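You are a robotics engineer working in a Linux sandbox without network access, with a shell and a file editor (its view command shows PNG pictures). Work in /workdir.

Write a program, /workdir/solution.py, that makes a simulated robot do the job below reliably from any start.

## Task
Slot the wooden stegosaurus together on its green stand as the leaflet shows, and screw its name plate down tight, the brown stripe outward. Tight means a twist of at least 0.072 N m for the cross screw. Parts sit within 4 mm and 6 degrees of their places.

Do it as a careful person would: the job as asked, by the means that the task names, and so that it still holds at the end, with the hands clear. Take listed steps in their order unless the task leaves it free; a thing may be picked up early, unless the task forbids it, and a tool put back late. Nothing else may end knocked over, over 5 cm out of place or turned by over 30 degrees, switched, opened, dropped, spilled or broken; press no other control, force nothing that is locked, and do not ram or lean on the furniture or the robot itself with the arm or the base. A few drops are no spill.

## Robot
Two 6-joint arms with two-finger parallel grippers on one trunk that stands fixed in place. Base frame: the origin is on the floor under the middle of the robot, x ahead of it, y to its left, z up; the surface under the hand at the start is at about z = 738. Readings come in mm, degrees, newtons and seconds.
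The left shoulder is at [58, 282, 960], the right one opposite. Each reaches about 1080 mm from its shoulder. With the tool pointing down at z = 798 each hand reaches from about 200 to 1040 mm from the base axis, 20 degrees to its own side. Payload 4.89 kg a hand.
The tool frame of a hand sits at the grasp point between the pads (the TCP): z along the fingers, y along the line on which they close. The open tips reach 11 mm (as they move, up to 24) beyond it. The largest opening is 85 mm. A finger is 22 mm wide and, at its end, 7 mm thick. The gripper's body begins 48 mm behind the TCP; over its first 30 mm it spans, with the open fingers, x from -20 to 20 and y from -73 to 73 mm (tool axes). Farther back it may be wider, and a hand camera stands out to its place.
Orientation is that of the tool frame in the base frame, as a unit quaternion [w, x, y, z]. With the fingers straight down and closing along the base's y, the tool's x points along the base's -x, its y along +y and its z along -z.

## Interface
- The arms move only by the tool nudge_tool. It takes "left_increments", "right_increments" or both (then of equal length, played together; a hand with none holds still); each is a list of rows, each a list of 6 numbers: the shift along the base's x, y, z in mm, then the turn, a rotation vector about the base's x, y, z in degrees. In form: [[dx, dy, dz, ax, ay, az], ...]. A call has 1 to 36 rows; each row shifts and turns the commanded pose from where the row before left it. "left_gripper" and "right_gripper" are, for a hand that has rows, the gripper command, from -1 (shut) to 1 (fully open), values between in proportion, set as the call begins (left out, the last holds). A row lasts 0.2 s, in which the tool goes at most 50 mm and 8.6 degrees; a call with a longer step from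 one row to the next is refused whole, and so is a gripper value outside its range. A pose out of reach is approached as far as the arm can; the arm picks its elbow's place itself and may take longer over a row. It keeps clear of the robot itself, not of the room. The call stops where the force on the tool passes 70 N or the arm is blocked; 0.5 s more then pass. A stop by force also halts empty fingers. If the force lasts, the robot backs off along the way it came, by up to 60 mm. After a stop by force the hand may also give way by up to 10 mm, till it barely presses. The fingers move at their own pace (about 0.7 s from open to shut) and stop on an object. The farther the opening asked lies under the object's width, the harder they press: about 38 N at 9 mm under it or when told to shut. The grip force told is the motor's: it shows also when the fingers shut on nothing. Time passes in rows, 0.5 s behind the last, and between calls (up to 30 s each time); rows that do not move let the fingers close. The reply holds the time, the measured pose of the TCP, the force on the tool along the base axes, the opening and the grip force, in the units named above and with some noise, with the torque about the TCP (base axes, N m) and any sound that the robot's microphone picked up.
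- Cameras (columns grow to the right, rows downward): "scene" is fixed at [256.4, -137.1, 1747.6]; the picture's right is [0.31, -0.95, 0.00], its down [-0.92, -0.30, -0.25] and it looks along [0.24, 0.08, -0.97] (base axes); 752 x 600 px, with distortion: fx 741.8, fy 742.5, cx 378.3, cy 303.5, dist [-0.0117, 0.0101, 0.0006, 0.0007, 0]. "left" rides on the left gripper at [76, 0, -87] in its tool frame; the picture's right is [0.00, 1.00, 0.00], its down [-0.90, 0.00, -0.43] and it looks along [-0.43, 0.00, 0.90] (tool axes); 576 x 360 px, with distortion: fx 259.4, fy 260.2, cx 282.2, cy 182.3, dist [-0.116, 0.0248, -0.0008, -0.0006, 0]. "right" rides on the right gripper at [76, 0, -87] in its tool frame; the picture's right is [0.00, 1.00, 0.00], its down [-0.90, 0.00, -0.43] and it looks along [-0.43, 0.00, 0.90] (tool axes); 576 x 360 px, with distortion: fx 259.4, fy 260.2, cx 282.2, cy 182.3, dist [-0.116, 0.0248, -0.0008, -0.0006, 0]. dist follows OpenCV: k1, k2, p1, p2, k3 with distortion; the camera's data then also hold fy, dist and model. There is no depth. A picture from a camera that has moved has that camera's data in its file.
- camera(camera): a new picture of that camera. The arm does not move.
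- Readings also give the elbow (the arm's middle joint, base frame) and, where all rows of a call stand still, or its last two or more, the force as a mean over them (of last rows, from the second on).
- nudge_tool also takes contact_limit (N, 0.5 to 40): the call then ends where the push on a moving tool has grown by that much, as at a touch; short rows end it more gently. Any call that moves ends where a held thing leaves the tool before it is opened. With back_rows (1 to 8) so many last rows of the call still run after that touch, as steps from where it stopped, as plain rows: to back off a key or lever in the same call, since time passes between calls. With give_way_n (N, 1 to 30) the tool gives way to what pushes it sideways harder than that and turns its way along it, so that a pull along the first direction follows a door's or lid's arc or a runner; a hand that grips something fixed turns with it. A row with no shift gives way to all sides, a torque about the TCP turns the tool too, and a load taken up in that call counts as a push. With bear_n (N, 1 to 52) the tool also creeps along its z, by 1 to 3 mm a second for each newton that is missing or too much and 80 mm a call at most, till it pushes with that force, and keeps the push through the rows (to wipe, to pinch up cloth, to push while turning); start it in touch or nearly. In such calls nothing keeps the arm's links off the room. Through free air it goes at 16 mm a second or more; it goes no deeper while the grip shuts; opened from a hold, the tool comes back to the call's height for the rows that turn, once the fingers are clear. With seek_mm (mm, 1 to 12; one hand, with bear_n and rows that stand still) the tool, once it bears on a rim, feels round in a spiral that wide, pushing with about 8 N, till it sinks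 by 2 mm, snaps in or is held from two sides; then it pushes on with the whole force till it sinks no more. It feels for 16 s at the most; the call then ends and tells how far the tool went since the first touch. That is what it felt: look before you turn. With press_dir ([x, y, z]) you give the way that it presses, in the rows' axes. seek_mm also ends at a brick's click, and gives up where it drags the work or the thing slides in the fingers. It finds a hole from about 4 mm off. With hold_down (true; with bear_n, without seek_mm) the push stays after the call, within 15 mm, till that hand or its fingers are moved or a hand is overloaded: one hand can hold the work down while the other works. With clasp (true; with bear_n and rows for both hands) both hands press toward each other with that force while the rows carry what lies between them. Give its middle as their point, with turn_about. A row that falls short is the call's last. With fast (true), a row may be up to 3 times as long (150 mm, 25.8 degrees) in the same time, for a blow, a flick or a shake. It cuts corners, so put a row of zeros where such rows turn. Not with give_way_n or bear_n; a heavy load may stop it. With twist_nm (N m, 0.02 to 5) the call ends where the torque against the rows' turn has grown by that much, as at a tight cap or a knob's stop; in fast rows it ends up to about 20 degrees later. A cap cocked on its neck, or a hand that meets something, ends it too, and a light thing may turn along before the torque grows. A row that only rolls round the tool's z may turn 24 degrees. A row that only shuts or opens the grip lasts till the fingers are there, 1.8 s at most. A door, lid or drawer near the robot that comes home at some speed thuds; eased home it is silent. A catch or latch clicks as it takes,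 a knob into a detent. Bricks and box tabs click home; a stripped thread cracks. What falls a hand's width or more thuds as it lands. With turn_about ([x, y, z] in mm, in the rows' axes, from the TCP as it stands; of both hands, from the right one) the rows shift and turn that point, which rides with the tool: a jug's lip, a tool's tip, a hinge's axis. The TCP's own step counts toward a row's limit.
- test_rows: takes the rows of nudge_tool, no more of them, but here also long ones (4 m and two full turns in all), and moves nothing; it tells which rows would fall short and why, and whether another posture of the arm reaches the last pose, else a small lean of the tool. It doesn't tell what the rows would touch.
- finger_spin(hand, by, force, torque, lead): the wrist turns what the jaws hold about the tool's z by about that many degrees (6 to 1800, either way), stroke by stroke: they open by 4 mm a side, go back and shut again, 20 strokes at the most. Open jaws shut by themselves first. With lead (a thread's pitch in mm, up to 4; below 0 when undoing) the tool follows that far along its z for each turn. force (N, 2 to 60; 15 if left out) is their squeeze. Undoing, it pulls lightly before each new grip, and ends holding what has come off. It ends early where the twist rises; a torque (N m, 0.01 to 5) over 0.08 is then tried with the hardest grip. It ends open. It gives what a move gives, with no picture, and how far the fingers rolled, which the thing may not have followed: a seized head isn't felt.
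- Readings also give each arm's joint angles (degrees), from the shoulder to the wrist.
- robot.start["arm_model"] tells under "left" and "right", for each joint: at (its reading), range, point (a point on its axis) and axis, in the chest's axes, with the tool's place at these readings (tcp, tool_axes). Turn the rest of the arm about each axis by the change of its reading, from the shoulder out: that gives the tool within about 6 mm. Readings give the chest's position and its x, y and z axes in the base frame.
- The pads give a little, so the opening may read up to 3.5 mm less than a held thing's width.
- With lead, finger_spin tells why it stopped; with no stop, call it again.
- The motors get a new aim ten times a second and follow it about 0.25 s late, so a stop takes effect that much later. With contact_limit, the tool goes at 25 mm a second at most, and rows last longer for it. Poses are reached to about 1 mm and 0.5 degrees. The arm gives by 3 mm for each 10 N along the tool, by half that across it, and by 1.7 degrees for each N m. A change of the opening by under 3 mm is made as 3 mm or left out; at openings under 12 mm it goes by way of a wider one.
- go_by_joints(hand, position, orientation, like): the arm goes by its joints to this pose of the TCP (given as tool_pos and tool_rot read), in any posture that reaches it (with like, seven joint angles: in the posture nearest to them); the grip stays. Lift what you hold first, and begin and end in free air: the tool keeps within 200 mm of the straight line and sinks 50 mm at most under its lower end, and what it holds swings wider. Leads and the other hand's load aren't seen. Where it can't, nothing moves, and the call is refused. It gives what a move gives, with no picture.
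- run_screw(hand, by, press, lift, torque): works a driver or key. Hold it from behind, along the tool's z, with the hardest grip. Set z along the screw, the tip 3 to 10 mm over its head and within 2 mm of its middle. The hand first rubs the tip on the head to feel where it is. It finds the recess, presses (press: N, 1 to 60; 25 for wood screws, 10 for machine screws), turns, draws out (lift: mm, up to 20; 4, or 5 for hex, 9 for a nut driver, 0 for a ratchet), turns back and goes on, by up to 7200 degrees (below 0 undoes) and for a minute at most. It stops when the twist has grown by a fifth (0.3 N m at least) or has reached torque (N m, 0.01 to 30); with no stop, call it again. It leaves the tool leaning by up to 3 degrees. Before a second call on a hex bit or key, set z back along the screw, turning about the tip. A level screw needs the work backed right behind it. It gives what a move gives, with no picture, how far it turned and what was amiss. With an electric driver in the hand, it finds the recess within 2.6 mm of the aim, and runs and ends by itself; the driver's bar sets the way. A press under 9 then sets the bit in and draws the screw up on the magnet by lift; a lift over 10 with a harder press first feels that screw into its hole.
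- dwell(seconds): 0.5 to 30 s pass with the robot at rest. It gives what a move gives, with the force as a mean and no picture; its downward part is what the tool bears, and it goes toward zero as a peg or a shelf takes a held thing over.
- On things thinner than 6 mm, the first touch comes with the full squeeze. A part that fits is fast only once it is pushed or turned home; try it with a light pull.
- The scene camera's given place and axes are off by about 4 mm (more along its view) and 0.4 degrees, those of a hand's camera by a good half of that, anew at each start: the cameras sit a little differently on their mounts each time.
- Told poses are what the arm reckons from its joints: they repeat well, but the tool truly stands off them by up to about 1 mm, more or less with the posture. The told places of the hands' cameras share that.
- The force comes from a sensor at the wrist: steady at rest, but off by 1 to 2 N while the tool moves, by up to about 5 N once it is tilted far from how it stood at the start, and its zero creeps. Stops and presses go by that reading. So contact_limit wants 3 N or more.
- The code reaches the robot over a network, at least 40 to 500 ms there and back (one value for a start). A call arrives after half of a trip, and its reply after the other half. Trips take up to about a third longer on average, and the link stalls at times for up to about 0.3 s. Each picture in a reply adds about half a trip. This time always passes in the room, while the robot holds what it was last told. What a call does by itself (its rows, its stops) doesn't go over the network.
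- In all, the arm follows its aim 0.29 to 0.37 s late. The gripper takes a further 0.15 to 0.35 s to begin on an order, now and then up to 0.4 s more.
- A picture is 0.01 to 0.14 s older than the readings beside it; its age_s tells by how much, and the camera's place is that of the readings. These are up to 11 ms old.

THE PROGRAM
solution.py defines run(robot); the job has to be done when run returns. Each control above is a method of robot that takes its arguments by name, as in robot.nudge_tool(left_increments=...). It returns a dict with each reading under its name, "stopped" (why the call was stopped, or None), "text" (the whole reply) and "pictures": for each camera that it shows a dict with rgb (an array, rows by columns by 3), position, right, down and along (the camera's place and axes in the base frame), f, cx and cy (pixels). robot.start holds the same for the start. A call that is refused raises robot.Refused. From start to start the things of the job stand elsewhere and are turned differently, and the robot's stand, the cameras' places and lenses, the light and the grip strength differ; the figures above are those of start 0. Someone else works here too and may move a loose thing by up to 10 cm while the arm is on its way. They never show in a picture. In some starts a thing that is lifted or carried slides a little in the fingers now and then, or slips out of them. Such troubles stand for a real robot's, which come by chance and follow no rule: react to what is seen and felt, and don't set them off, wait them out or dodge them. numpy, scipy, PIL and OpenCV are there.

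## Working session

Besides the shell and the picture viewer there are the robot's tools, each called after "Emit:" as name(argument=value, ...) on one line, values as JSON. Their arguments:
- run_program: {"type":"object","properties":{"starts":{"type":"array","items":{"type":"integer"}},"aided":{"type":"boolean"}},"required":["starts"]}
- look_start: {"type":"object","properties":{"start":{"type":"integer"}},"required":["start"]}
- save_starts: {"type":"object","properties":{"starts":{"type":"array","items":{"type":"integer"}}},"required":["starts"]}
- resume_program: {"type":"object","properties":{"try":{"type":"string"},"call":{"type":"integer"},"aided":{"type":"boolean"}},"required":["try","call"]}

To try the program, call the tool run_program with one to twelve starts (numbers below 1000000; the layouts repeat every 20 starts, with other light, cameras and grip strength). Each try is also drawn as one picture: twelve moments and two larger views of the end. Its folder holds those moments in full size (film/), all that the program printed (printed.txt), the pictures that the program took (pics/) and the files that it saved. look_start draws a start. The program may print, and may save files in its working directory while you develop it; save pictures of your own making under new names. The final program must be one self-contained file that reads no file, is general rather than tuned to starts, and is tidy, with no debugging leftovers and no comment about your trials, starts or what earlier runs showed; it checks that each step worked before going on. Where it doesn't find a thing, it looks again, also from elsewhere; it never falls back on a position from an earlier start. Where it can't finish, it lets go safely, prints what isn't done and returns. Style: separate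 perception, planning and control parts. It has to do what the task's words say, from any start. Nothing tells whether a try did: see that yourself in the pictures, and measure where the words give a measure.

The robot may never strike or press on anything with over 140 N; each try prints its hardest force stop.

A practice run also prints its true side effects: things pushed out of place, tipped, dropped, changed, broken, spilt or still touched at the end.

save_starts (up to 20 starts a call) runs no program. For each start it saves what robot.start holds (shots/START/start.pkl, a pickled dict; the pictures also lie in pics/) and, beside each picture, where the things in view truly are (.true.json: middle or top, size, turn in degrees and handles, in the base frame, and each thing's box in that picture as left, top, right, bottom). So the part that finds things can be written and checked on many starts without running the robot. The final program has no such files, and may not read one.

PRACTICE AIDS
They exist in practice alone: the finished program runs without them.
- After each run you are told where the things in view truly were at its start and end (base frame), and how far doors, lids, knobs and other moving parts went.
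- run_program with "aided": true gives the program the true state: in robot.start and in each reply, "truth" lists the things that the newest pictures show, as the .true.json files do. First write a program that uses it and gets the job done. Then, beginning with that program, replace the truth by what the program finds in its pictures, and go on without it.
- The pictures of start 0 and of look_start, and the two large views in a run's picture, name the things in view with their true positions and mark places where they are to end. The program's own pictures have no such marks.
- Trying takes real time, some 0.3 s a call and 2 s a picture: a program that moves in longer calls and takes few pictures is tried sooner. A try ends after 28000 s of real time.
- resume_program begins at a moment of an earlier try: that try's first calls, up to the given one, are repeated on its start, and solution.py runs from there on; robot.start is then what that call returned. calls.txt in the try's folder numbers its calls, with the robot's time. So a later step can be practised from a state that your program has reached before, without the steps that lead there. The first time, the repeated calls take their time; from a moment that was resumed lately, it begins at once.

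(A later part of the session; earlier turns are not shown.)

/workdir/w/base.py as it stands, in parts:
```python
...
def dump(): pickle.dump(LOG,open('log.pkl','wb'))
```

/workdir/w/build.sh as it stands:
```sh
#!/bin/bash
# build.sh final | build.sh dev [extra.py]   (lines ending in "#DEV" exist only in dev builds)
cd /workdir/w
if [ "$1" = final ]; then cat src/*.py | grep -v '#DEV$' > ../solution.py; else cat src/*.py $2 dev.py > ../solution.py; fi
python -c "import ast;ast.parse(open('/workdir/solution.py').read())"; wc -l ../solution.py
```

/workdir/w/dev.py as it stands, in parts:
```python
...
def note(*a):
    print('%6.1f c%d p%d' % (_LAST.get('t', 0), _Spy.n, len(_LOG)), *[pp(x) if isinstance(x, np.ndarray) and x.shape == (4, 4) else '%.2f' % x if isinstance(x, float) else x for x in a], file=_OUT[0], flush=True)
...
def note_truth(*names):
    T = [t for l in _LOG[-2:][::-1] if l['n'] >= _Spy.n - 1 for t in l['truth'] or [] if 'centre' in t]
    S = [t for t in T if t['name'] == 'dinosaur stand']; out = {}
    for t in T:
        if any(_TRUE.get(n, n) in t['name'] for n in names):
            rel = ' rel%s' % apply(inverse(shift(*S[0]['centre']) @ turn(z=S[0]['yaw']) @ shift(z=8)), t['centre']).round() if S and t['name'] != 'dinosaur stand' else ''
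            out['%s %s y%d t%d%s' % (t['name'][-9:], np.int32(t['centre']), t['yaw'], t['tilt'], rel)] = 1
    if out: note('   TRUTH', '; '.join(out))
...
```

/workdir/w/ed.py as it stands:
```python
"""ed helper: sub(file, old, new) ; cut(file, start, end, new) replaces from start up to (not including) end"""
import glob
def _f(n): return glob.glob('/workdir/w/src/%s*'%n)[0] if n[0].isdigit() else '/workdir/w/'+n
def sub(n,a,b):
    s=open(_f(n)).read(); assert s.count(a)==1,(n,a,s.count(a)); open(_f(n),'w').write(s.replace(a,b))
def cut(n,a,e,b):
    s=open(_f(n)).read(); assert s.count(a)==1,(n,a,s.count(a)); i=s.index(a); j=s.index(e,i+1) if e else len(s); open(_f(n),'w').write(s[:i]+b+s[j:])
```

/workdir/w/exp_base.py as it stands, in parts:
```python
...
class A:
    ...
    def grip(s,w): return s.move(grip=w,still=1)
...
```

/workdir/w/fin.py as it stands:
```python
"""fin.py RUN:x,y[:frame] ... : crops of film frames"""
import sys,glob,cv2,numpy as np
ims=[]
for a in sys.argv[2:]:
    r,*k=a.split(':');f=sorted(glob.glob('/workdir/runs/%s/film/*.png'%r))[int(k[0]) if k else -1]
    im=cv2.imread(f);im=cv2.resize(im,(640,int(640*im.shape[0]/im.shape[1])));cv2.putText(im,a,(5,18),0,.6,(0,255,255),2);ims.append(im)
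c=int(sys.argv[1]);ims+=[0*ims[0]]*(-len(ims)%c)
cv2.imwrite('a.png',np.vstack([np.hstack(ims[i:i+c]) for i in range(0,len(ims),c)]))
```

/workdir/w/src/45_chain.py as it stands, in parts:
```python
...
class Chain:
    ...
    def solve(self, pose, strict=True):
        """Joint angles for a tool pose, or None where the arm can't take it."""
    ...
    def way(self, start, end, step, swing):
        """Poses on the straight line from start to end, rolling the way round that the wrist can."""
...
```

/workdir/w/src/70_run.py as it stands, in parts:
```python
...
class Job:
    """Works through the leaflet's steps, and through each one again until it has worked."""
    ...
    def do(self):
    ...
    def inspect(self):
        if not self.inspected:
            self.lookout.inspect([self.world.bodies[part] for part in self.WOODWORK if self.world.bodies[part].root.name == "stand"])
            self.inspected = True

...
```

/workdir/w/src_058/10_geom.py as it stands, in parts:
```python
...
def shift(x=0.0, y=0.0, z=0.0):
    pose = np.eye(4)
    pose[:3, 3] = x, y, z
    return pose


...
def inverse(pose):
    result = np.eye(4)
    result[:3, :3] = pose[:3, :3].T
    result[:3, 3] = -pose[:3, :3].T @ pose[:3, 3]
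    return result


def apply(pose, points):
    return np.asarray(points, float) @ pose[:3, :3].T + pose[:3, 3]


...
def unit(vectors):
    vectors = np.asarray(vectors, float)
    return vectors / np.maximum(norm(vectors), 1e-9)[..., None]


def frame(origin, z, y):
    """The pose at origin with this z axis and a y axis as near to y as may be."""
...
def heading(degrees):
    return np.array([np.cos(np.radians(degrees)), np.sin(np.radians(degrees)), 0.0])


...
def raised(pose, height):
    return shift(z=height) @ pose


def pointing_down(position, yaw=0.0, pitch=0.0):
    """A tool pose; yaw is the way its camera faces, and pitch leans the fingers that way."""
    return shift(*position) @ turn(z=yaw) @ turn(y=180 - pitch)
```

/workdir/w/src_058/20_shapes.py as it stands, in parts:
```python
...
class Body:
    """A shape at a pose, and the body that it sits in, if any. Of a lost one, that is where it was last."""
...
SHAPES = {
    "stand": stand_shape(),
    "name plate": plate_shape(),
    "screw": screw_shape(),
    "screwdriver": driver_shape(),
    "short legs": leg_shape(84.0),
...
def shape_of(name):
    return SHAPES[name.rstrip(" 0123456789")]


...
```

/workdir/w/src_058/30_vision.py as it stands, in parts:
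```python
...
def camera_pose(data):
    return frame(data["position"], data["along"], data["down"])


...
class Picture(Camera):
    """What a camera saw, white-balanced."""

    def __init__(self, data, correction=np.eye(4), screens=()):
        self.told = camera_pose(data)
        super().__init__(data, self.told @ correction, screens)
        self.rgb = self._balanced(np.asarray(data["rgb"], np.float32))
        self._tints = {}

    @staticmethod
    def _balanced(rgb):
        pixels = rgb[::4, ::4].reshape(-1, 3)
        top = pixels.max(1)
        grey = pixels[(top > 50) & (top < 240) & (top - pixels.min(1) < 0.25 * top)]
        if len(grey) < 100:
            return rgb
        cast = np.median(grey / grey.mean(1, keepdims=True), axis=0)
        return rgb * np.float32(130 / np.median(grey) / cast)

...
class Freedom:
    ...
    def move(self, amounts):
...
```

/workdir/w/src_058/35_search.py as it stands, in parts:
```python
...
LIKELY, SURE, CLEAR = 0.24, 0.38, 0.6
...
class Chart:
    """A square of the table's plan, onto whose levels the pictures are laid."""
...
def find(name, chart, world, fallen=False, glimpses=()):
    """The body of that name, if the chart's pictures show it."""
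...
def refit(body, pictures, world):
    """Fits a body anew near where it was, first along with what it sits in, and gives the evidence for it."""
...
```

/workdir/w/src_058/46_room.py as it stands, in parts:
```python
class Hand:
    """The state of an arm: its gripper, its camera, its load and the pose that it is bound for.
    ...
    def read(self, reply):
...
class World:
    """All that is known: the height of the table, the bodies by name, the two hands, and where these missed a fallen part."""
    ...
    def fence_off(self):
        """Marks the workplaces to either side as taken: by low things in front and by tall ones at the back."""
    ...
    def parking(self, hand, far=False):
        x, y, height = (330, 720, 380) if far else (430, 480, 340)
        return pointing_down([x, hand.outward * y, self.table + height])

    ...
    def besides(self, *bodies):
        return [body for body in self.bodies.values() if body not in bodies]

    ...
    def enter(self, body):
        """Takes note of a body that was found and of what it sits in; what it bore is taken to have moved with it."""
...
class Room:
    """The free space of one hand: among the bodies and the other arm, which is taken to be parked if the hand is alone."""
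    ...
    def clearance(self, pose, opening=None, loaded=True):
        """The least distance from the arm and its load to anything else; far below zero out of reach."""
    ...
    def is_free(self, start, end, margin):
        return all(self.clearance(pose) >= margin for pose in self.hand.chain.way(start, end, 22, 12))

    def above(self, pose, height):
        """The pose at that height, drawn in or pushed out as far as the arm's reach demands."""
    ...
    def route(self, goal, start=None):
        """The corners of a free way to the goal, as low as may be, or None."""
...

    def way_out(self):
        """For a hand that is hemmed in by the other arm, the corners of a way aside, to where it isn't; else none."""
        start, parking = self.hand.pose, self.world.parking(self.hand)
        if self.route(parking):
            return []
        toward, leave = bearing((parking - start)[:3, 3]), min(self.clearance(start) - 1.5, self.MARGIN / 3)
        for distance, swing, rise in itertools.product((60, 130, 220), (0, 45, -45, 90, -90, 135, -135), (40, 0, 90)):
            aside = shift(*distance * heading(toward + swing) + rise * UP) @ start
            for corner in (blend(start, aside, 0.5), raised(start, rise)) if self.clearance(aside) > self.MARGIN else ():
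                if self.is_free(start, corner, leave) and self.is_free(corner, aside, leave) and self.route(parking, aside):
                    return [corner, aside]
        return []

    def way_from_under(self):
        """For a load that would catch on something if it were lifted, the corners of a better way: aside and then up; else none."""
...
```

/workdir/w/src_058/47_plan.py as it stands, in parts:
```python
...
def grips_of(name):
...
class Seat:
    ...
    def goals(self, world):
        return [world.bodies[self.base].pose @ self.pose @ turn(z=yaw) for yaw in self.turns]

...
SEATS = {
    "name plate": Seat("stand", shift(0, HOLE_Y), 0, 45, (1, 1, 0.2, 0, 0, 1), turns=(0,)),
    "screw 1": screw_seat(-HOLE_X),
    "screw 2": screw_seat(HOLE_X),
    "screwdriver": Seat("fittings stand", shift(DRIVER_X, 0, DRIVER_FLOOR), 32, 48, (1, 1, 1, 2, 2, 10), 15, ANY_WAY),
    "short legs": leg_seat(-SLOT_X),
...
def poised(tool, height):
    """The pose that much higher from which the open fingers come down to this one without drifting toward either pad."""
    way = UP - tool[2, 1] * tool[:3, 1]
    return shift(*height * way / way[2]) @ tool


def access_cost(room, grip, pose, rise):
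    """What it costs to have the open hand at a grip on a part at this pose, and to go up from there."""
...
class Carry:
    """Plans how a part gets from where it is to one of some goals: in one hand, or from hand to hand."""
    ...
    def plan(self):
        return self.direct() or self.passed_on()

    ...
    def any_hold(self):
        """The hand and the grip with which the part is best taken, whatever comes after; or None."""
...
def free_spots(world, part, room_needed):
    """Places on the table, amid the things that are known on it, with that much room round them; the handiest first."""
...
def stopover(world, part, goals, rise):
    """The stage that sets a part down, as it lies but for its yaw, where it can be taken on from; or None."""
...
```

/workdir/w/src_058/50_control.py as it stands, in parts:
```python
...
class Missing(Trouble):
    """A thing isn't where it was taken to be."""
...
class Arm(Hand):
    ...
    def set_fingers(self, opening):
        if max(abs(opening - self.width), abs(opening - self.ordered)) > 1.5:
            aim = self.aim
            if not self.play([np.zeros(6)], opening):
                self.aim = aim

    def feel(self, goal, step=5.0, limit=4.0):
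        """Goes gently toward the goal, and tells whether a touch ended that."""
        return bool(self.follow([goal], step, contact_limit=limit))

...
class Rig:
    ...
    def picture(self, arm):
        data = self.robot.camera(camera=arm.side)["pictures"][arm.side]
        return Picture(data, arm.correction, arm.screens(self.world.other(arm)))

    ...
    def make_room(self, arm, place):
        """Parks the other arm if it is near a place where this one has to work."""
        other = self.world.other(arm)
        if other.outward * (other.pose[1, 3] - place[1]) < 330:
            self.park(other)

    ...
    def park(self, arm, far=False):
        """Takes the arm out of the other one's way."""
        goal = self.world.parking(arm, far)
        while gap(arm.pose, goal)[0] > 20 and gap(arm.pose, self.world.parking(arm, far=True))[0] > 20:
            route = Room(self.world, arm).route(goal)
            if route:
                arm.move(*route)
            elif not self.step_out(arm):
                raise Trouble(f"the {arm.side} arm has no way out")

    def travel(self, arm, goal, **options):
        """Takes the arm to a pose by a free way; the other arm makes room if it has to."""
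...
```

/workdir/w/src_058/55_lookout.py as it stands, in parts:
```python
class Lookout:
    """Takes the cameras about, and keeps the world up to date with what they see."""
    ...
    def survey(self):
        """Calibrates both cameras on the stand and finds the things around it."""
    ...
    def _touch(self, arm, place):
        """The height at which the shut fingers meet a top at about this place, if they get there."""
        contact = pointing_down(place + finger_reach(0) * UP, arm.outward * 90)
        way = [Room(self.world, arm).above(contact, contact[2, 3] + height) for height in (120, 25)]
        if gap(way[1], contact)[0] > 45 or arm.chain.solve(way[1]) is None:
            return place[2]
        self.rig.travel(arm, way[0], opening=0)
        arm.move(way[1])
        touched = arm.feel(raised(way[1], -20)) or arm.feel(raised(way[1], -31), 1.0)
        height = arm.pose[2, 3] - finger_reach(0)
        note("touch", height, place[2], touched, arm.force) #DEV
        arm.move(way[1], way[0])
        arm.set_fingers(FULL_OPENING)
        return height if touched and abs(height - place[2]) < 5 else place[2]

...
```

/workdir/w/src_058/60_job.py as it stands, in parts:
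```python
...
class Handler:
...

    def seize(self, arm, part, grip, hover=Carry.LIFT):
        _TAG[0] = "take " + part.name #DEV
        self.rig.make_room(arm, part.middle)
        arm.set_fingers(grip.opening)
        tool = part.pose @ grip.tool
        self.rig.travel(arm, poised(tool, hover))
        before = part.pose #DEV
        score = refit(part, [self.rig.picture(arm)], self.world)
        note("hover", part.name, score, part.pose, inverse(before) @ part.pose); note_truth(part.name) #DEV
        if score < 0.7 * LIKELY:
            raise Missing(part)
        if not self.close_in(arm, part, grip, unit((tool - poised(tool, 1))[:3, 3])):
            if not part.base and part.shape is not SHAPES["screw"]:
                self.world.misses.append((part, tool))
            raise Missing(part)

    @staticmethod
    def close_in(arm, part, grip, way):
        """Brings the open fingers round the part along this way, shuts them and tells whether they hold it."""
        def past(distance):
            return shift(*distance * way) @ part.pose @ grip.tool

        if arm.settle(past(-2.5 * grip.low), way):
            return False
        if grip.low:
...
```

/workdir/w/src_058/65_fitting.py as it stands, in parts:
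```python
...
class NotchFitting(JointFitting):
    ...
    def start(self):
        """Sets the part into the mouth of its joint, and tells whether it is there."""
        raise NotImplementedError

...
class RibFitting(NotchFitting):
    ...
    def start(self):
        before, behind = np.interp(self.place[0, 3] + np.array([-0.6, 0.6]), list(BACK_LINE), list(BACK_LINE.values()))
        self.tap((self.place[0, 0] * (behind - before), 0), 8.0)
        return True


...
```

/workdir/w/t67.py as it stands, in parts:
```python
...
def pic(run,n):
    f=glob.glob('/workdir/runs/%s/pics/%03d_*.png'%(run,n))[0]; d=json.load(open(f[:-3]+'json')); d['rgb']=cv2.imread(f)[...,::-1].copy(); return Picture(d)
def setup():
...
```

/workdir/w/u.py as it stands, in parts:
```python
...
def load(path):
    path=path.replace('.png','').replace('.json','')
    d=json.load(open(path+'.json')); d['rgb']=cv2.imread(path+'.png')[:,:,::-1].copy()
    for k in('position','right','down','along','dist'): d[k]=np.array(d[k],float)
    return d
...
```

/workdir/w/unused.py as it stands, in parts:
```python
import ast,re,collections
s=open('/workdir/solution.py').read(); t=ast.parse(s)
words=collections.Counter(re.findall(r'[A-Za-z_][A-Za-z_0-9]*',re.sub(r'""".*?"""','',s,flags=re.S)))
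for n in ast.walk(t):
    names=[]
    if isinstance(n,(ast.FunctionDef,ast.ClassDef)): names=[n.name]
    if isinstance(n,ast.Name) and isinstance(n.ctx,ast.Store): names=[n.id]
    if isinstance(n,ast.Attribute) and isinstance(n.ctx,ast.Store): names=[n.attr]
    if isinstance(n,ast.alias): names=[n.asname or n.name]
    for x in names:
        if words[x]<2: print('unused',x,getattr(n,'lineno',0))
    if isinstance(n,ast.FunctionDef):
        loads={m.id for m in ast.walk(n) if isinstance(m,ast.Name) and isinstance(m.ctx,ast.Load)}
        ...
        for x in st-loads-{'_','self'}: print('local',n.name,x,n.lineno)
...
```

```bash
cd /workdir/w; cat > t68.py <<'E'
from t67 import *
w=setup(); P=[pic('058_start126',n) for n in (467,469,471)]
b=find('short rack',Chart(P,np.array([460,-327,736.]),260),w); print(b and pp(b.pose)); w.enter(b)
p=w.bodies['orange rib']; s=SEATS[p.name]
l,a=w.hands; l.pose=w.parking(l); d=json.load(open('../runs/058_start126/pics/471_right.json')); a.pose=camera_pose(d)@inverse(a.mount); a.opening=0.
print(pp(a.pose),a.chain.solve(a.pose),a.chain.solve(a.pose,False),Room(w,a).clearance(a.pose),a.chain.limits.T)
pl=Carry(w,p,s.goals(w),s.rise).plan(); print([(x.hand.side,pp(x.grip.tool),x.grip.width) for x in pl or []])
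a,g=pl[0].hand,pl[0].grip; a.opening=g.opening; goal=poised(p.pose@g.tool,40); r=Room(w,a); print(pp(goal),a.chain.solve(goal),r.clearance(a.pose),r.clearance(goal),r.route(goal) is not None)
print([round(r.clearance(raised(goal,z)),1) for z in range(0,300,10)])
print([round(r.clearance(q)) for q in a.chain.way(a.pose,goal,22,12)], r.route(w.parking(a)) is not None, r.route(goal,w.parking(a)) is not None)
pickle.dump({n:(b.pose,b.base and b.base.name) for n,b in w.bodies.items()},open('w126.pkl','wb'))
E
export OMP_NUM_THREADS=1 OPENBLAS_NUM_THREADS=1; timeout 500 python t68.py 2>&1 | grep -v -i gimbal | tail -8; python fin.py 1 ../runs/058_start126
```

```text
[389.06 -341.97 825.86 | -178.10 -3.90 28.14] [-13.15  -4.26 148.82 146.23  86.   138.7 ] [-13.15  -4.26 148.82 146.23  86.   138.7 ] 26.527997457602847 [[-165.  -90.    7.  -61.   25. -170.]
 [ 165.  107.  157.  268.  150.  170.]]
[]
Traceback (most recent call last):
  File "/workdir/w/t68.py", line 8, in <module>
    a,g=pl[0].hand,pl[0].grip; a.opening=g.opening; goal=poised(p.pose@g.tool,40); r=Room(w,a); print(pp(goal),a.chain.solve(goal),r.clearance(a.pose),r.clearance(goal),r.route(goal) is not None)
        ~~^^^
TypeError: 'NoneType' object is not subscriptable
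```

```bash
cd /workdir/w; python - <<'E'
s=open('t68.py').read()
s=s.replace("pl=Carry(w,p,s.goals(w),s.rise).plan(); print","""for k in range(12):
    t=time.time(); pl=Carry(w,p,s.goals(w),s.rise).plan()
    if pl: break
    rk=w.bodies['short rack']; w.move(rk,shift(0,-1)@rk.pose); ts=w.bodies['tail spikes']; ts.pose=shift(0,-1)@ts.pose
print(k,time.time()-t);print""")
open('t68.py','w').write(s)
E
export OMP_NUM_THREADS=1 OPENBLAS_NUM_THREADS=1; timeout 500 python t68.py 2>&1 | grep -v -i gimbal | tail -6
```

```text
 [ 165.  107.  157.  268.  150.  170.]]
2 3.331664562225342
[('right', '[-17.72 0.00 4.00 | 180.00 -90.00 0.00]', np.float64(58.0)), ('left', '[0.00 0.00 101.42 | 180.00 0.00 90.00]', 5.0)]
[411.31 -283.52 794.19 | 180.00 0.00 91.35] [  0.41   8.66 142.61 151.27  90.    89.06] 26.600267507873017 20.511624226667262 True
[20.5, 24.0, 28.0, 28.0, 28.0, 28.0, 28.0, 28.0, 28.0, 28.0, 28.0, 28.0, 28.0, 28.0, 28.0, 28.0, 28.0, 28.0, 28.0, 28.0, 28.0, 28.0, 28.0, 28.0, 28.0, 28.0, 28.0, 28.0, 28.0, 28.0]
[19, 13, 18, 20, 23, 21] True True
```

View /workdir/w/a.png

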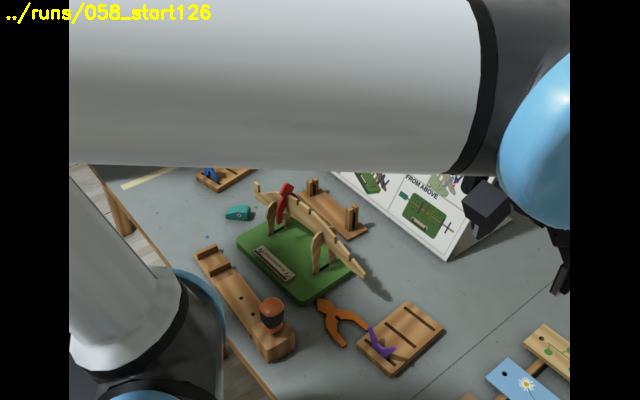

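```bash
cd /workdir/w; cat > t69.py <<'E'
from t67 import *
def w126():
    st=pickle.load(open('../shots/6/start.pkl','rb')); w=World([Hand(h,st) for h in('left','right')]); w.table=733; D=pickle.load(open('w126.pkl','rb'))
    for n,(T,b) in D.items(): w.bodies[n]=Body(n,shape_of(n),T)
    for n,(T,b) in D.items(): w.bodies[n].base=w.bodies.get(b)
    w.fence_off(); l,a=w.hands; l.pose=w.parking(l); d=json.load(open('../runs/058_start126/pics/471_right.json')); a.pose=camera_pose(d)@inverse(a.mount); a.opening=71.
    return w,a
if __name__=='__main__':
  rng=np.random.default_rng(0)
  for k in range(10):
    w,a=w126(); p=w.bodies['orange rib']
    for b in w.besides():
        if not b.base and k: w.move(b,shift(*rng.normal(0,2,2))@b.pose)
    r=Room(w,a); o=''
    for g in grips_of(p.name):
        c=access_cost(Room(w,a,without=[p],alone=True),g,p.pose,40) if g.low else np.inf
        if c<np.inf:
            goal=poised(p.pose@g.tool,40); ro=r.route(goal); o+=' %s c%.1f cl%.0f %s;'%(pp(goal)[22:],c+g.cost,r.clearance(goal),ro and [round(q[2,3]) for q in ro])
    print(k,round(r.clearance(a.pose)),o,flush=True)
  for h in range(826,1160,30):
    up,over=r.above(a.pose,h),r.above(goal,h); print(h,np.round(up[:2,3]),[round(r.clearance(q)) for q in a.chain.way(up,over,22,12)],min(round(r.clearance(q)) for q in a.chain.way(a.pose,up,22,12)),min(round(r.clearance(q)) for q in a.chain.way(over,goal,22,12)))
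E
export OMP_NUM_THREADS=1 OPENBLAS_NUM_THREADS=1; timeout 500 python t69.py 2>&1 | grep -v -i gimbal | tail -24 | cut -c1-220
```

```text
0 27   | 180.00 0.00 -88.65] c4.2 cl21 [826, 826, 794];  | 180.00 0.00 91.35] c4.1 cl21 [826, 826, 794];
1 27 
2 27 
3 26   | 180.00 0.00 -88.65] c3.2 cl21 [826, 826, 794];  | 180.00 0.00 91.35] c3.2 cl21 [826, 826, 794];
4 26 
5 27   | 180.00 0.00 -88.65] c4.0 cl22 [826, 826, 794];  | 180.00 0.00 91.35] c4.0 cl22 [826, 826, 794];
6 26 
7 26 
8 26   | 180.00 0.00 -88.65] c2.5 cl21 [826, 826, 794];  | 180.00 0.00 91.35] c2.4 cl21 [826, 826, 794];
9 27   | 180.00 0.00 -88.65] c4.3 cl21 [826, 826, 794];  | 180.00 0.00 91.35] c4.3 cl21 [826, 826, 794];
826 [ 389. -342.] [25, 24, 28, 28, 28, 28] 27 21
856 [ 389. -342.] [28, 28, 28, 28, 28, 28] 28 21
886 [ 389. -342.] [28, 28, 28, 28, 28, 28] 28 21
916 [ 389. -342.] [28, 28, 28, 28, 28, 28] 28 21
946 [ 389. -342.] [28, 28, 28, 28, 28, 28] 28 21
976 [ 389. -342.] [28, 28, 28, 28, 28, 28] 28 21
1006 [ 389. -342.] [28, 28, 28, 28, 28, 28] 28 21
1036 [ 389. -342.] [28, 28, 28, 28, 28, 28] 28 21
1066 [ 389. -342.] [28, 28, 28, 28, 28, 28] 28 21
1096 [ 389. -342.] [28, 28, 28, 28, 28, 28] 28 21
1126 [ 389. -342.] [28, 28, 28, 28, 28, 28] 28 21
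1156 [ 389. -342.] [28, 28, 28, 28, 28, 28] 28 21
```

```bash
cd /workdir/w; cat > t70.py <<'E'
from t69 import *
rng=np.random.default_rng(0)
for k in range(5):
    w,a=w126(); p=w.bodies['orange rib']; s=SEATS[p.name]
    for b in w.besides():
        if not b.base and k: w.move(b,shift(*rng.normal(0,2,2))@b.pose)
    if k in (0,3): continue
    t=time.time(); c=Carry(w,p,s.goals(w),s.rise); pl=c.plan(); t1=time.time(); so=stopover(w,p,s.goals(w),s.rise); t2=time.time(); h=c.any_hold(); t3=time.time()
    print(k,pl and [(x.hand.side,pp(x.grip.tool),x.grip.width) for x in pl],so,h and (h[0].side,pp(p.pose@h[1].tool),h[1].width),np.round([t1-t,t2-t1,t3-t2],1))
    if h:
        a,g=h; a.opening=g.opening; goal=poised(p.pose@g.tool,40); r=Room(w,a); print(r.route(goal) is not None,[round(r.clearance(raised(goal,z))) for z in range(0,200,10)],flush=True)
E
export OMP_NUM_THREADS=1 OPENBLAS_NUM_THREADS=1; timeout 550 python t70.py 2>&1 | grep -v -i gimbal | tail -24 | cut -c1-220
```

```text
1 None None ('right', '[414.19 -247.96 757.43 | -180.00 22.00 -105.00]', np.float64(55.24502754124552)) [0.  0.  3.3]
False [6, 2, -1, 3, 12, 21, 28, 28, 28, 28, 28, 28, 28, 28, 28, 28, 28, 28, 28, 28]
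2 None None ('right', '[409.70 -263.05 754.23 | -180.00 0.00 -90.00]', np.float64(57.785993051857254)) [0.  0.  2.1]
True [6, 12, 12, 12, 14, 20, 28, 28, 28, 28, 28, 28, 28, 28, 28, 28, 28, 28, 28, 28]
4 None None ('right', '[414.32 -260.50 757.22 | 180.00 -22.00 90.00]', np.float64(56.32779178127723)) [0.  0.  3.8]
False [6, 2, 0, 3, 12, 21, 28, 28, 28, 28, 28, 28, 28, 28, 28, 28, 28, 28, 28, 28]
```

```bash
cd /workdir/w; python - <<'E'
from ed import *
sub('46','''    def way_out(self):''','''    def detour(self, goal):
        """A route that begins or ends with a step aside, for when something hangs over the hand or over the goal; or None."""
        def in_the_open(pose):
            margin = min(self.clearance(pose) - 1.5, self.MARGIN / 2)
            asides = (shift(*distance * heading(yaw)) @ pose for distance in (12, 30, 60) for yaw in range(0, 360, 30))
            return next((aside for aside in (pose, *asides) if self.is_free(pose, aside, margin)
                         and self.is_free(aside, self.above(aside, pose[2, 3] + 110), self.MARGIN / 2 + 2)), pose)

        first, last = in_the_open(self.hand.pose), in_the_open(goal)
        route = self.route(last, first) if self.clearance(goal) > 0 else None
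        return route and [first, *route, goal]

    def way_out(self):''')
sub('50','''                route = Room(self.world, arm).route(goal)
        if not route:
            raise''','''                route = Room(self.world, arm).route(goal)
        route = route or Room(self.world, arm).detour(goal)
        if not route:
            raise''')
cut('60','''    def seize(self, arm, part, grip, hover=Carry.LIFT):''','''    @staticmethod
    def close_in''','''    def seize(self, arm, part, grip, hover=Carry.LIFT):
        """Grips a part where it is. Where that fails on a loose one, the place is noted."""
        tool = part.pose @ grip.tool
        try:
            self.hover_over(arm, part, poised(tool, hover), grip.opening)
            if not self.close_in(arm, part, grip, unit((tool - poised(tool, 1))[:3, 3])):
                raise Missing(part)
        except Trouble:
            if not part.base and part.shape is not SHAPES["screw"]:
                self.world.misses.append((part, tool))
            raise

    def hover_over(self, arm, part, pose, opening):
        _TAG[0] = "take " + part.name #DEV
        self.rig.make_room(arm, part.middle)
        arm.set_fingers(opening)
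        self.rig.travel(arm, pose)
        before = part.pose #DEV
        score = refit(part, [self.rig.picture(arm)], self.world)
        note("hover", part.name, score, part.pose, inverse(before) @ part.pose); note_truth(part.name) #DEV
        if score < 0.7 * LIKELY:
            raise Missing(part)

''')
E
cat > t70.py <<'E'
from t69 import *
rng=np.random.default_rng(0)
for k in range(8):
    w,a=w126(); p=w.bodies['orange rib']; s=SEATS[p.name]
    for b in w.besides():
        if not b.base and k: w.move(b,shift(*rng.normal(0,2,2))@b.pose)
    if k in (0,3,5): continue
    c=Carry(w,p,s.goals(w),s.rise); a,g=c.any_hold()
    a.opening=g.opening; goal=poised(p.pose@g.tool,40); r=Room(w,a); t=time.time(); ro=r.route(goal) or r.detour(goal); print(k,pp(goal),ro and [np.int32(q[:3,3]-goal[:3,3]).tolist() for q in ro],round(time.time()-t,1))
    a.pose=p.pose@g.tool; a.load=p; a.hold=inverse(g.tool); a.opening=round(g.width); t=time.time(); way=Room(w,a).way_from_under(); print('   under',[np.int32(q[:3,3]-a.pose[:3,3]).tolist() for q in way],round(time.time()-t))
    a.pose=way[-1] if way else raised(a.pose,40); p.pose=a.pose@a.hold; t=time.time()
    for spot in free_spots(w,p,25):
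        room=Room(w,a,alone=True); poses=[pointing_down(spot,yaw)@a.hold for yaw in range(-150,151,30)]; poses=[raised(q,spot[2]-apply(q,p.shape.cloud)[:,2].min()) for q in poses]
        free=[q for q in poses if room.clearance(raised(q,10)@inverse(a.hold))>7]
        if free:
            goal=raised(free[0]@inverse(a.hold),40); r=Room(w,a); flat=frame(np.r_[free[0][:2,3],w.table+2.5],free[0][:3,2]*(1,1,0),free[0][:3,1]*(1,1,0)); a.load=None; q=p.pose; p.pose=flat; pl=Carry(w,p,s.goals(w),s.rise).plan(); a.load=p
            print('   down',np.int32(spot),r.route(goal) is not None,r.detour(goal) is not None,'then',pl and len(pl),round(time.time()-t),flush=True); break
E
export OMP_NUM_THREADS=1 OPENBLAS_NUM_THREADS=1; timeout 570 python t70.py 2>&1 | grep -v -i gimbal | tail -24 | cut -c1-220
```

```text
1 [414.19 -247.96 797.43 | -180.00 22.00 -105.00] [[-25, -94, 28], [-25, -94, 58], [-12, 0, 58], [-12, 0, 0], [0, 0, 0]] 2.6
   under [] 0
   down [521 120 733] False True then 2 5
2 [409.70 -263.05 794.23 | -180.00 0.00 -90.00] [[-20, -78, 61], [0, 0, 61], [0, 0, 0]] 0.3
   under [] 0
   down [482  98 733] False True then 2 6
4 [414.32 -260.50 797.22 | 180.00 -22.00 90.00] [[-25, -81, 28], [-25, -81, 58], [-10, -6, 58], [-10, -6, 0], [0, 0, 0]] 1.7
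   under [] 0
   down [521 120 733] False True then 2 5
6 [410.63 -264.41 794.27 | -180.00 0.00 -90.00] [[-21, -77, 61], [0, 0, 61], [0, 0, 0]] 0.3
   under [] 0
   down [482  98 733] False True then 2 6
7 [411.11 -265.12 794.27 | -180.00 0.00 -90.00] [[-22, -76, 61], [0, 0, 61], [0, 0, 0]] 0.3
   under [] 0
   down [521 120 733] True True then 2 4
```

Emit:
save_starts(starts=[126])

```text
shots/126: start.pkl, pics/000_scene.true.json, pics/000_right.true.json, pics/000_left.true.json
```

```bash
cd /workdir/w; cat > x3.py <<'E'


def run(robot):
    robot.start = pickle.load(open('/workdir/shots/126/start.pkl', 'rb')); pickle.dump(robot.start, open('start.pkl', 'wb'))
    j = Job(robot); now = robot.dwell(seconds=0.5)
    for a in j.rig.arms: a.read(now); a.aim = a.pose; a.ordered = a.width
    j.steps = [("survey", "kit"), ("fit", "orange rib")]; j.do()
E
./build.sh dev x3.py
```

```text
3447 ../solution.py
```

Emit:
resume_program(try="058_start126", call=425, aided=true)

```text
start 126: the program ran to its end; ended at 2250 s after 487 calls; force stops 2, the hardest at 100 N; side effects: none; picture: runs/060_start126/film.png
truly, at the start (base frame, mm): dinosaur stand middle [439.0, -73.0, 741.0], turned -86.0 degrees; short leg frame middle [509.0, -323.0, 779.0], turned 6.0 degrees; tall leg frame middle [550.0, 232.0, 787.0], turned 12.0 degrees; red rib middle [461.0, 212.0, 776.0], turned 12.0 degrees; orange rib middle [463.0, -327.0, 786.0], turned 6.0 degrees; yellow rib middle [506.0, 222.0, 781.0], turned 12.0 degrees; blue rib middle [416.0, 202.0, 769.0], turned 12.0 degrees; tail spike piece middle [417.0, -332.0, 761.0], turned 6.0 degrees; dinosaur backbone middle [560.0, -40.0, 785.0], turned -90.0 degrees; dinosaur head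 middle [408.0, 76.0, 744.0], turned -47.0 degrees; name plate middle [308.0, -11.0, 755.0], turned -92.0 degrees; cross screw middle [467.0, -234.0, 736.0], turned 23.0 degrees; cross screw middle [536.0, -257.0, 736.0], turned 137.0 degrees; stegosaurus leaflet middle [737.0, -47.0, 866.0], turned -90.0 degrees; red round brick middle [510.0, 402.0, 745.0], turned 90.0 degrees; slotted stand middle [483.0, 217.0, 740.0], turned -78.0 degrees
truly, at the end (base frame, mm): dinosaur stand middle [440.0, -85.0, 741.0], turned -86.0 degrees; short leg frame middle [473.0, -20.0, 786.0], turned 94.0 degrees; tall leg frame middle [485.0, -147.0, 794.0], turned 93.0 degrees; red rib middle [505.0, -50.0, 838.0], turned -87.0 degrees; orange rib middle [410.0, -237.0, 735.0], turned -106.0 degrees; yellow rib middle [506.0, 222.0, 781.0], turned 12.0 degrees; blue rib middle [416.0, 202.0, 769.0], turned 12.0 degrees; tail spike piece middle [417.0, -332.0, 761.0], turned 6.0 degrees; dinosaur backbone middle [498.0, -96.0, 823.0], turned -87.0 degrees; dinosaur head middle [408.0, 76.0, 744.0], turned -47.0 degrees; name plate middle [398.0, -89.0, 751.0], turned -86.0 degrees; cross screw middle [395.0, -51.0, 749.0], turned -92.0 degrees; cross screw middle [400.0, -126.0, 749.0], turned 1.0 degrees; corrugated card middle [450.0, -539.0, 747.0], turned -88.0 degrees; yellow two-by-three building plate middle [426.0, 517.0, 738.0], turned -87.0 degrees; purple two-by-two brick middle [506.0, 464.0, 745.0], turned -86.0 degrees
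Couldn't fit the orange rib: the backbone wasn't found.
Not done: fit orange rib
```

```bash
cd /workdir/w; head -12 ../runs/060_start126/out.txt | cut -c1-220; grep -n "passed\|70 N" ../runs/060_start126/calls.log | cut -c1-260 | head -4
```

```text
1246.6 c1 p0 STEP survey kit
1258.4 c6 p1 stand 0.35 [428.56 -83.67 748.96 | 0.00 0.00 -85.88]
1275.0 c16 p6 calibrated [429.82 -83.57 748.34 | 0.00 0.00 -85.98] [-1.33 0.86 1.26 | 0.00 0.13 -0.09] [0.33 0.45 0.39 0.42 0.36 0.46]
1278.7 c18 p6    > nudge_tool {} ['stopped in row 4 (left hand): the force on the tool passed its limit at 100 N (the readings are from after the stop); the commanded pose is now the measured one']
1278.7 c18 p6 TROUBLE the left arm didn't get there (stopped in row 4 (left hand): the force on the tool passed its limit at 100 N (the readings are from after the stop); the commanded pose is now the measured one) 
1278.7 c18 p6 STEP survey kit
1283.3 c22 p7 stand 0.32 [433.50 -86.27 747.91 | 0.00 0.00 -85.57]
1302.0 c32 p12 calibrated [434.04 -84.67 749.86 | 0.00 0.00 -85.76] [-1.28 0.99 -0.16 | -0.05 0.08 -0.02] [0.31 0.44 0.34 0.43 0.38 0.43]
1305.9 c34 p12    > nudge_tool {} ['stopped in row 4 (left hand): the force on the tool passed its limit at 92 N (the readings are from after the stop); the commanded pose is now the measured one']
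1305.9 c34 p12 TROUBLE the left arm didn't get there (stopped in row 4 (left hand): the force on the tool passed its limit at 92 N (the readings are from after the stop); the commanded pose is now the measured one) 
1307.6 c35 p12 STEP survey kit
1312.2 c39 p13 stand 0.35 [438.94 -87.29 748.57 | 0.00 0.00 -86.13]
12:c18 nudge_tool left {'left_increments': [-0.1, 0.1, -95.1, 0.0, 0.0, -0.0, 4]} [434.3, -88.4, 844.5] [-1.5, 2.7, 5.1] [-0.1, -0.03, 0.01] 0.0 stopped in row 4 (left hand): the force on the tool passed its limit at 100 N (the readings are from after the stop
22:c34 nudge_tool left {'left_increments': [-0.2, 0.0, -94.8, -0.0, -0.0, 0.0, 4]} [438.3, -87.5, 842.4] [0.4, 0.8, 3.0] [-0.07, 0.02, 0.01] 5.2 stopped in row 4 (left hand): the force on the tool passed its limit at 92 N (the readings are from after the stop)
```

```bash
cd /workdir/w; python - <<'E'
from ed import *
sub('55','''        arm.move(way[1])
        touched = arm.feel(raised(way[1], -20)) or''','''        touched = arm.feel(way[1], limit=10.0) or arm.feel(raised(way[1], -20)) or''')
sub('55','''        arm.move(way[1], way[0])''','''        arm.move(raised(arm.pose, 20), way[0])''')
E
cat > x3.py <<'E'


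Lookout._touch = lambda s, arm, place: 749.0
def run(robot):
    robot.start = pickle.load(open('/workdir/shots/126/start.pkl', 'rb')); pickle.dump(robot.start, open('start.pkl', 'wb'))
    j = Job(robot); now = robot.dwell(seconds=0.5); w = j.world
    for a in j.rig.arms: a.read(now); a.aim = a.pose; a.ordered = a.width
    j.lookout.survey()
    for n in ('name plate', 'screw 1', 'screw 2', 'short legs', 'tall legs', 'backbone', 'red rib'):
        p = w.bodies.setdefault(n, Body(n, shape_of(n), None)); p.pose = SEATS[n].goals(w)[0]; p.base = w.bodies[SEATS[n].base]
    j.lookout.inspect([w.bodies[n] for n in ('short legs', 'tall legs', 'backbone', 'red rib')])
    note(list(w.bodies))
    if 'orange rib' in w.bodies: w.bodies['orange rib'].lost = True
    j.steps = [("fit", "orange rib")]; j.do()
E
./build.sh dev x3.py
```

```text
3453 ../solution.py
```

Emit:
resume_program(try="058_start126", call=425, aided=true)

```text
start 126: the program ran to its end; ended at 1606 s after 152 calls; force stops 0; side effects: none; picture: runs/061_start126/film.png
truly, at the start (base frame, mm): dinosaur stand middle [439.0, -73.0, 741.0], turned -86.0 degrees; short leg frame middle [509.0, -323.0, 779.0], turned 6.0 degrees; tall leg frame middle [550.0, 232.0, 787.0], turned 12.0 degrees; red rib middle [461.0, 212.0, 776.0], turned 12.0 degrees; orange rib middle [463.0, -327.0, 786.0], turned 6.0 degrees; yellow rib middle [506.0, 222.0, 781.0], turned 12.0 degrees; blue rib middle [416.0, 202.0, 769.0], turned 12.0 degrees; tail spike piece middle [417.0, -332.0, 761.0], turned 6.0 degrees; dinosaur backbone middle [560.0, -40.0, 785.0], turned -90.0 degrees; dinosaur head middle [408.0, 76.0, 744.0], turned -47.0 degrees; name plate middle [308.0, -11.0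, 755.0], turned -92.0 degrees; cross screw middle [467.0, -234.0, 736.0], turned 23.0 degrees; cross screw middle [536.0, -257.0, 736.0], turned 137.0 degrees; stegosaurus leaflet middle [737.0, -47.0, 866.0], turned -90.0 degrees; red round brick middle [510.0, 402.0, 745.0], turned 90.0 degrees; slotted stand middle [483.0, 217.0, 740.0], turned -78.0 degrees
truly, at the end (base frame, mm): dinosaur stand middle [429.0, -83.0, 741.0], turned -86.0 degrees; short leg frame middle [444.0, -18.0, 779.0], turned 94.0 degrees; tall leg frame middle [452.0, -145.0, 788.0], turned 94.0 degrees; red rib middle [445.0, -49.0, 839.0], turned -86.0 degrees; orange rib middle [447.0, -81.0, 846.0], turned -86.0 degrees; blue rib middle [416.0, 202.0, 769.0], turned 12.0 degrees; tail spike piece middle [417.0, -332.0, 761.0], turned 6.0 degrees; dinosaur backbone middle [449.0, -95.0, 821.0], turned -86.0 degrees; dinosaur head middle [408.0, 76.0, 744.0], turned -47.0 degrees; name plate middle [387.0, -86.0, 751.0], turned -86.0 degrees; cross screw middle [384.0, -48.0, 749.0], turned -92.0 degrees; cross screw middle [389.0, -124.0, 749.0], turned 0.0 degrees; corrugated card middle [450.0, -539.0, 747.0], turned -88.0 degrees; daisy blotter middle [540.0, -536.0, 746.0], turned -88.0 degrees; drying rest middle [540.0, -536.0, 739.0], turned -88.0 degrees; slotted stand middle [463.0, -327.0, 740.0], turned -84.0 degrees
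All done.
```

```bash
cd /workdir/w; grep -E "STEP|TROUBLE|plan|from under|drag|any hold|stopover|grasp" ../runs/061_start126/out.txt | cut -c1-170; cp -r src src_061; sed -n 1,60p src/35_search.py | grep -n -i "trial" ; sed -i 's/\btrials\b/candidates/g; s/\btrial_scores\b/proposal_scores/g' src/*.py; grep -n "\btrial\b\|candidates" src/*.py | cut -c1-190
```

```text
1358.1 c51 p23 STEP fit orange rib
1409.9 c80 p36 any hold right [-20.58 -0.18 25.52 | -4.82 -67.93 -175.53]
1444.6 c90 p37 grasp orange rib 58.00 57.23 [-0.4  0.2 -0.6]
1500.5 c111 p43 plan orange rib left [-17.72 0.00 4.00 | 180.00 -90.00 0.00] 2.00 right [0.00 0.00 101.42 | 180.00 0.00 90.00] 0.00
1531.2 c120 p44 grasp orange rib 58.00 58.00 [0.1 0.5 0.9]
1555.7 c130 p46 grasp orange rib 4.80 5.00 [-0.1  0.5 -0.6]
src/35_search.py:129:            trial = random_turns(number, 130 * step / shape.radius) @ turns, places + random.normal(0, step, (number, 3))
src/35_search.py:130:            proposal_scores = scores_of(*trial)
src/35_search.py:132:            turns[better], places[better], scores[better] = trial[0][better], trial[1][better], proposal_scores[better]
src/35_search.py:490:    cant, candidates = 3 if load.name.startswith("screw") else 0, []
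src/35_search.py:495:        candidates.append((evidence(load, pictures, others) - 0.015 * scale, load.pose))
src/35_search.py:496:        if candidates[-1][0] > CLEAR:
src/35_search.py:498:    load.pose = max(candidates, key=lambda trial: trial[0])[1]
src/35_search.py:508:    start, candidates = frame([*root.pose[:2, 3], height], UP, root.pose[:3, 1]), []
src/35_search.py:512:        candidates.append((evidence(root, pictures, others) - 0.03 * bool(candidates), root.pose))
src/35_search.py:513:        if candidates[-1][0] > (SURE + CLEAR) / 2:
src/35_search.py:515:    world.move(root, max(candidates, key=lambda trial: trial[0])[1])
src/35_search.py:528:    candidates = []
src/35_search.py:532:        candidates.append((evidence(part, pictures, others) - 0.025 * bool(candidates), part.pose))
src/35_search.py:533:        if candidates[-1][0] > CLEAR:
src/35_search.py:535:    world.move(part, max(candidates, key=lambda trial: trial[0])[1])
```

```bash
cd /workdir/w; sed -i 's/lambda trial: trial\[0\]/lambda candidate: candidate[0]/; s/\btrial\b/proposal/g' src/35_search.py; python - <<'E'
import re,glob
fs=sorted(glob.glob('src/*.py'))
for i,f in enumerate(fs):
    s=open(f).read().strip('\n')+'\n'; s=re.sub(r'\n{4,}','\n\n\n',s)
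    open(f,'w').write(('\n\n' if i else '')+s)
E
./build.sh final; python unused.py; grep -c -Pzo '\n\n\n\n' ../solution.py; ./build.sh dev
```

```text
3319 ../solution.py
local sight watching 3099
150 0
['        def in_the_open(pose):', '        first, last = in_the_open(self.hand.pose), in_the_open(goal)', '        print("Not done: " + ", ".join(map(" ".join, self.steps)) if self.steps else "All done.")', '        print(f"Couldn\'t {verb} the {name}: {reason}.")']
0
3438 ../solution.py
```

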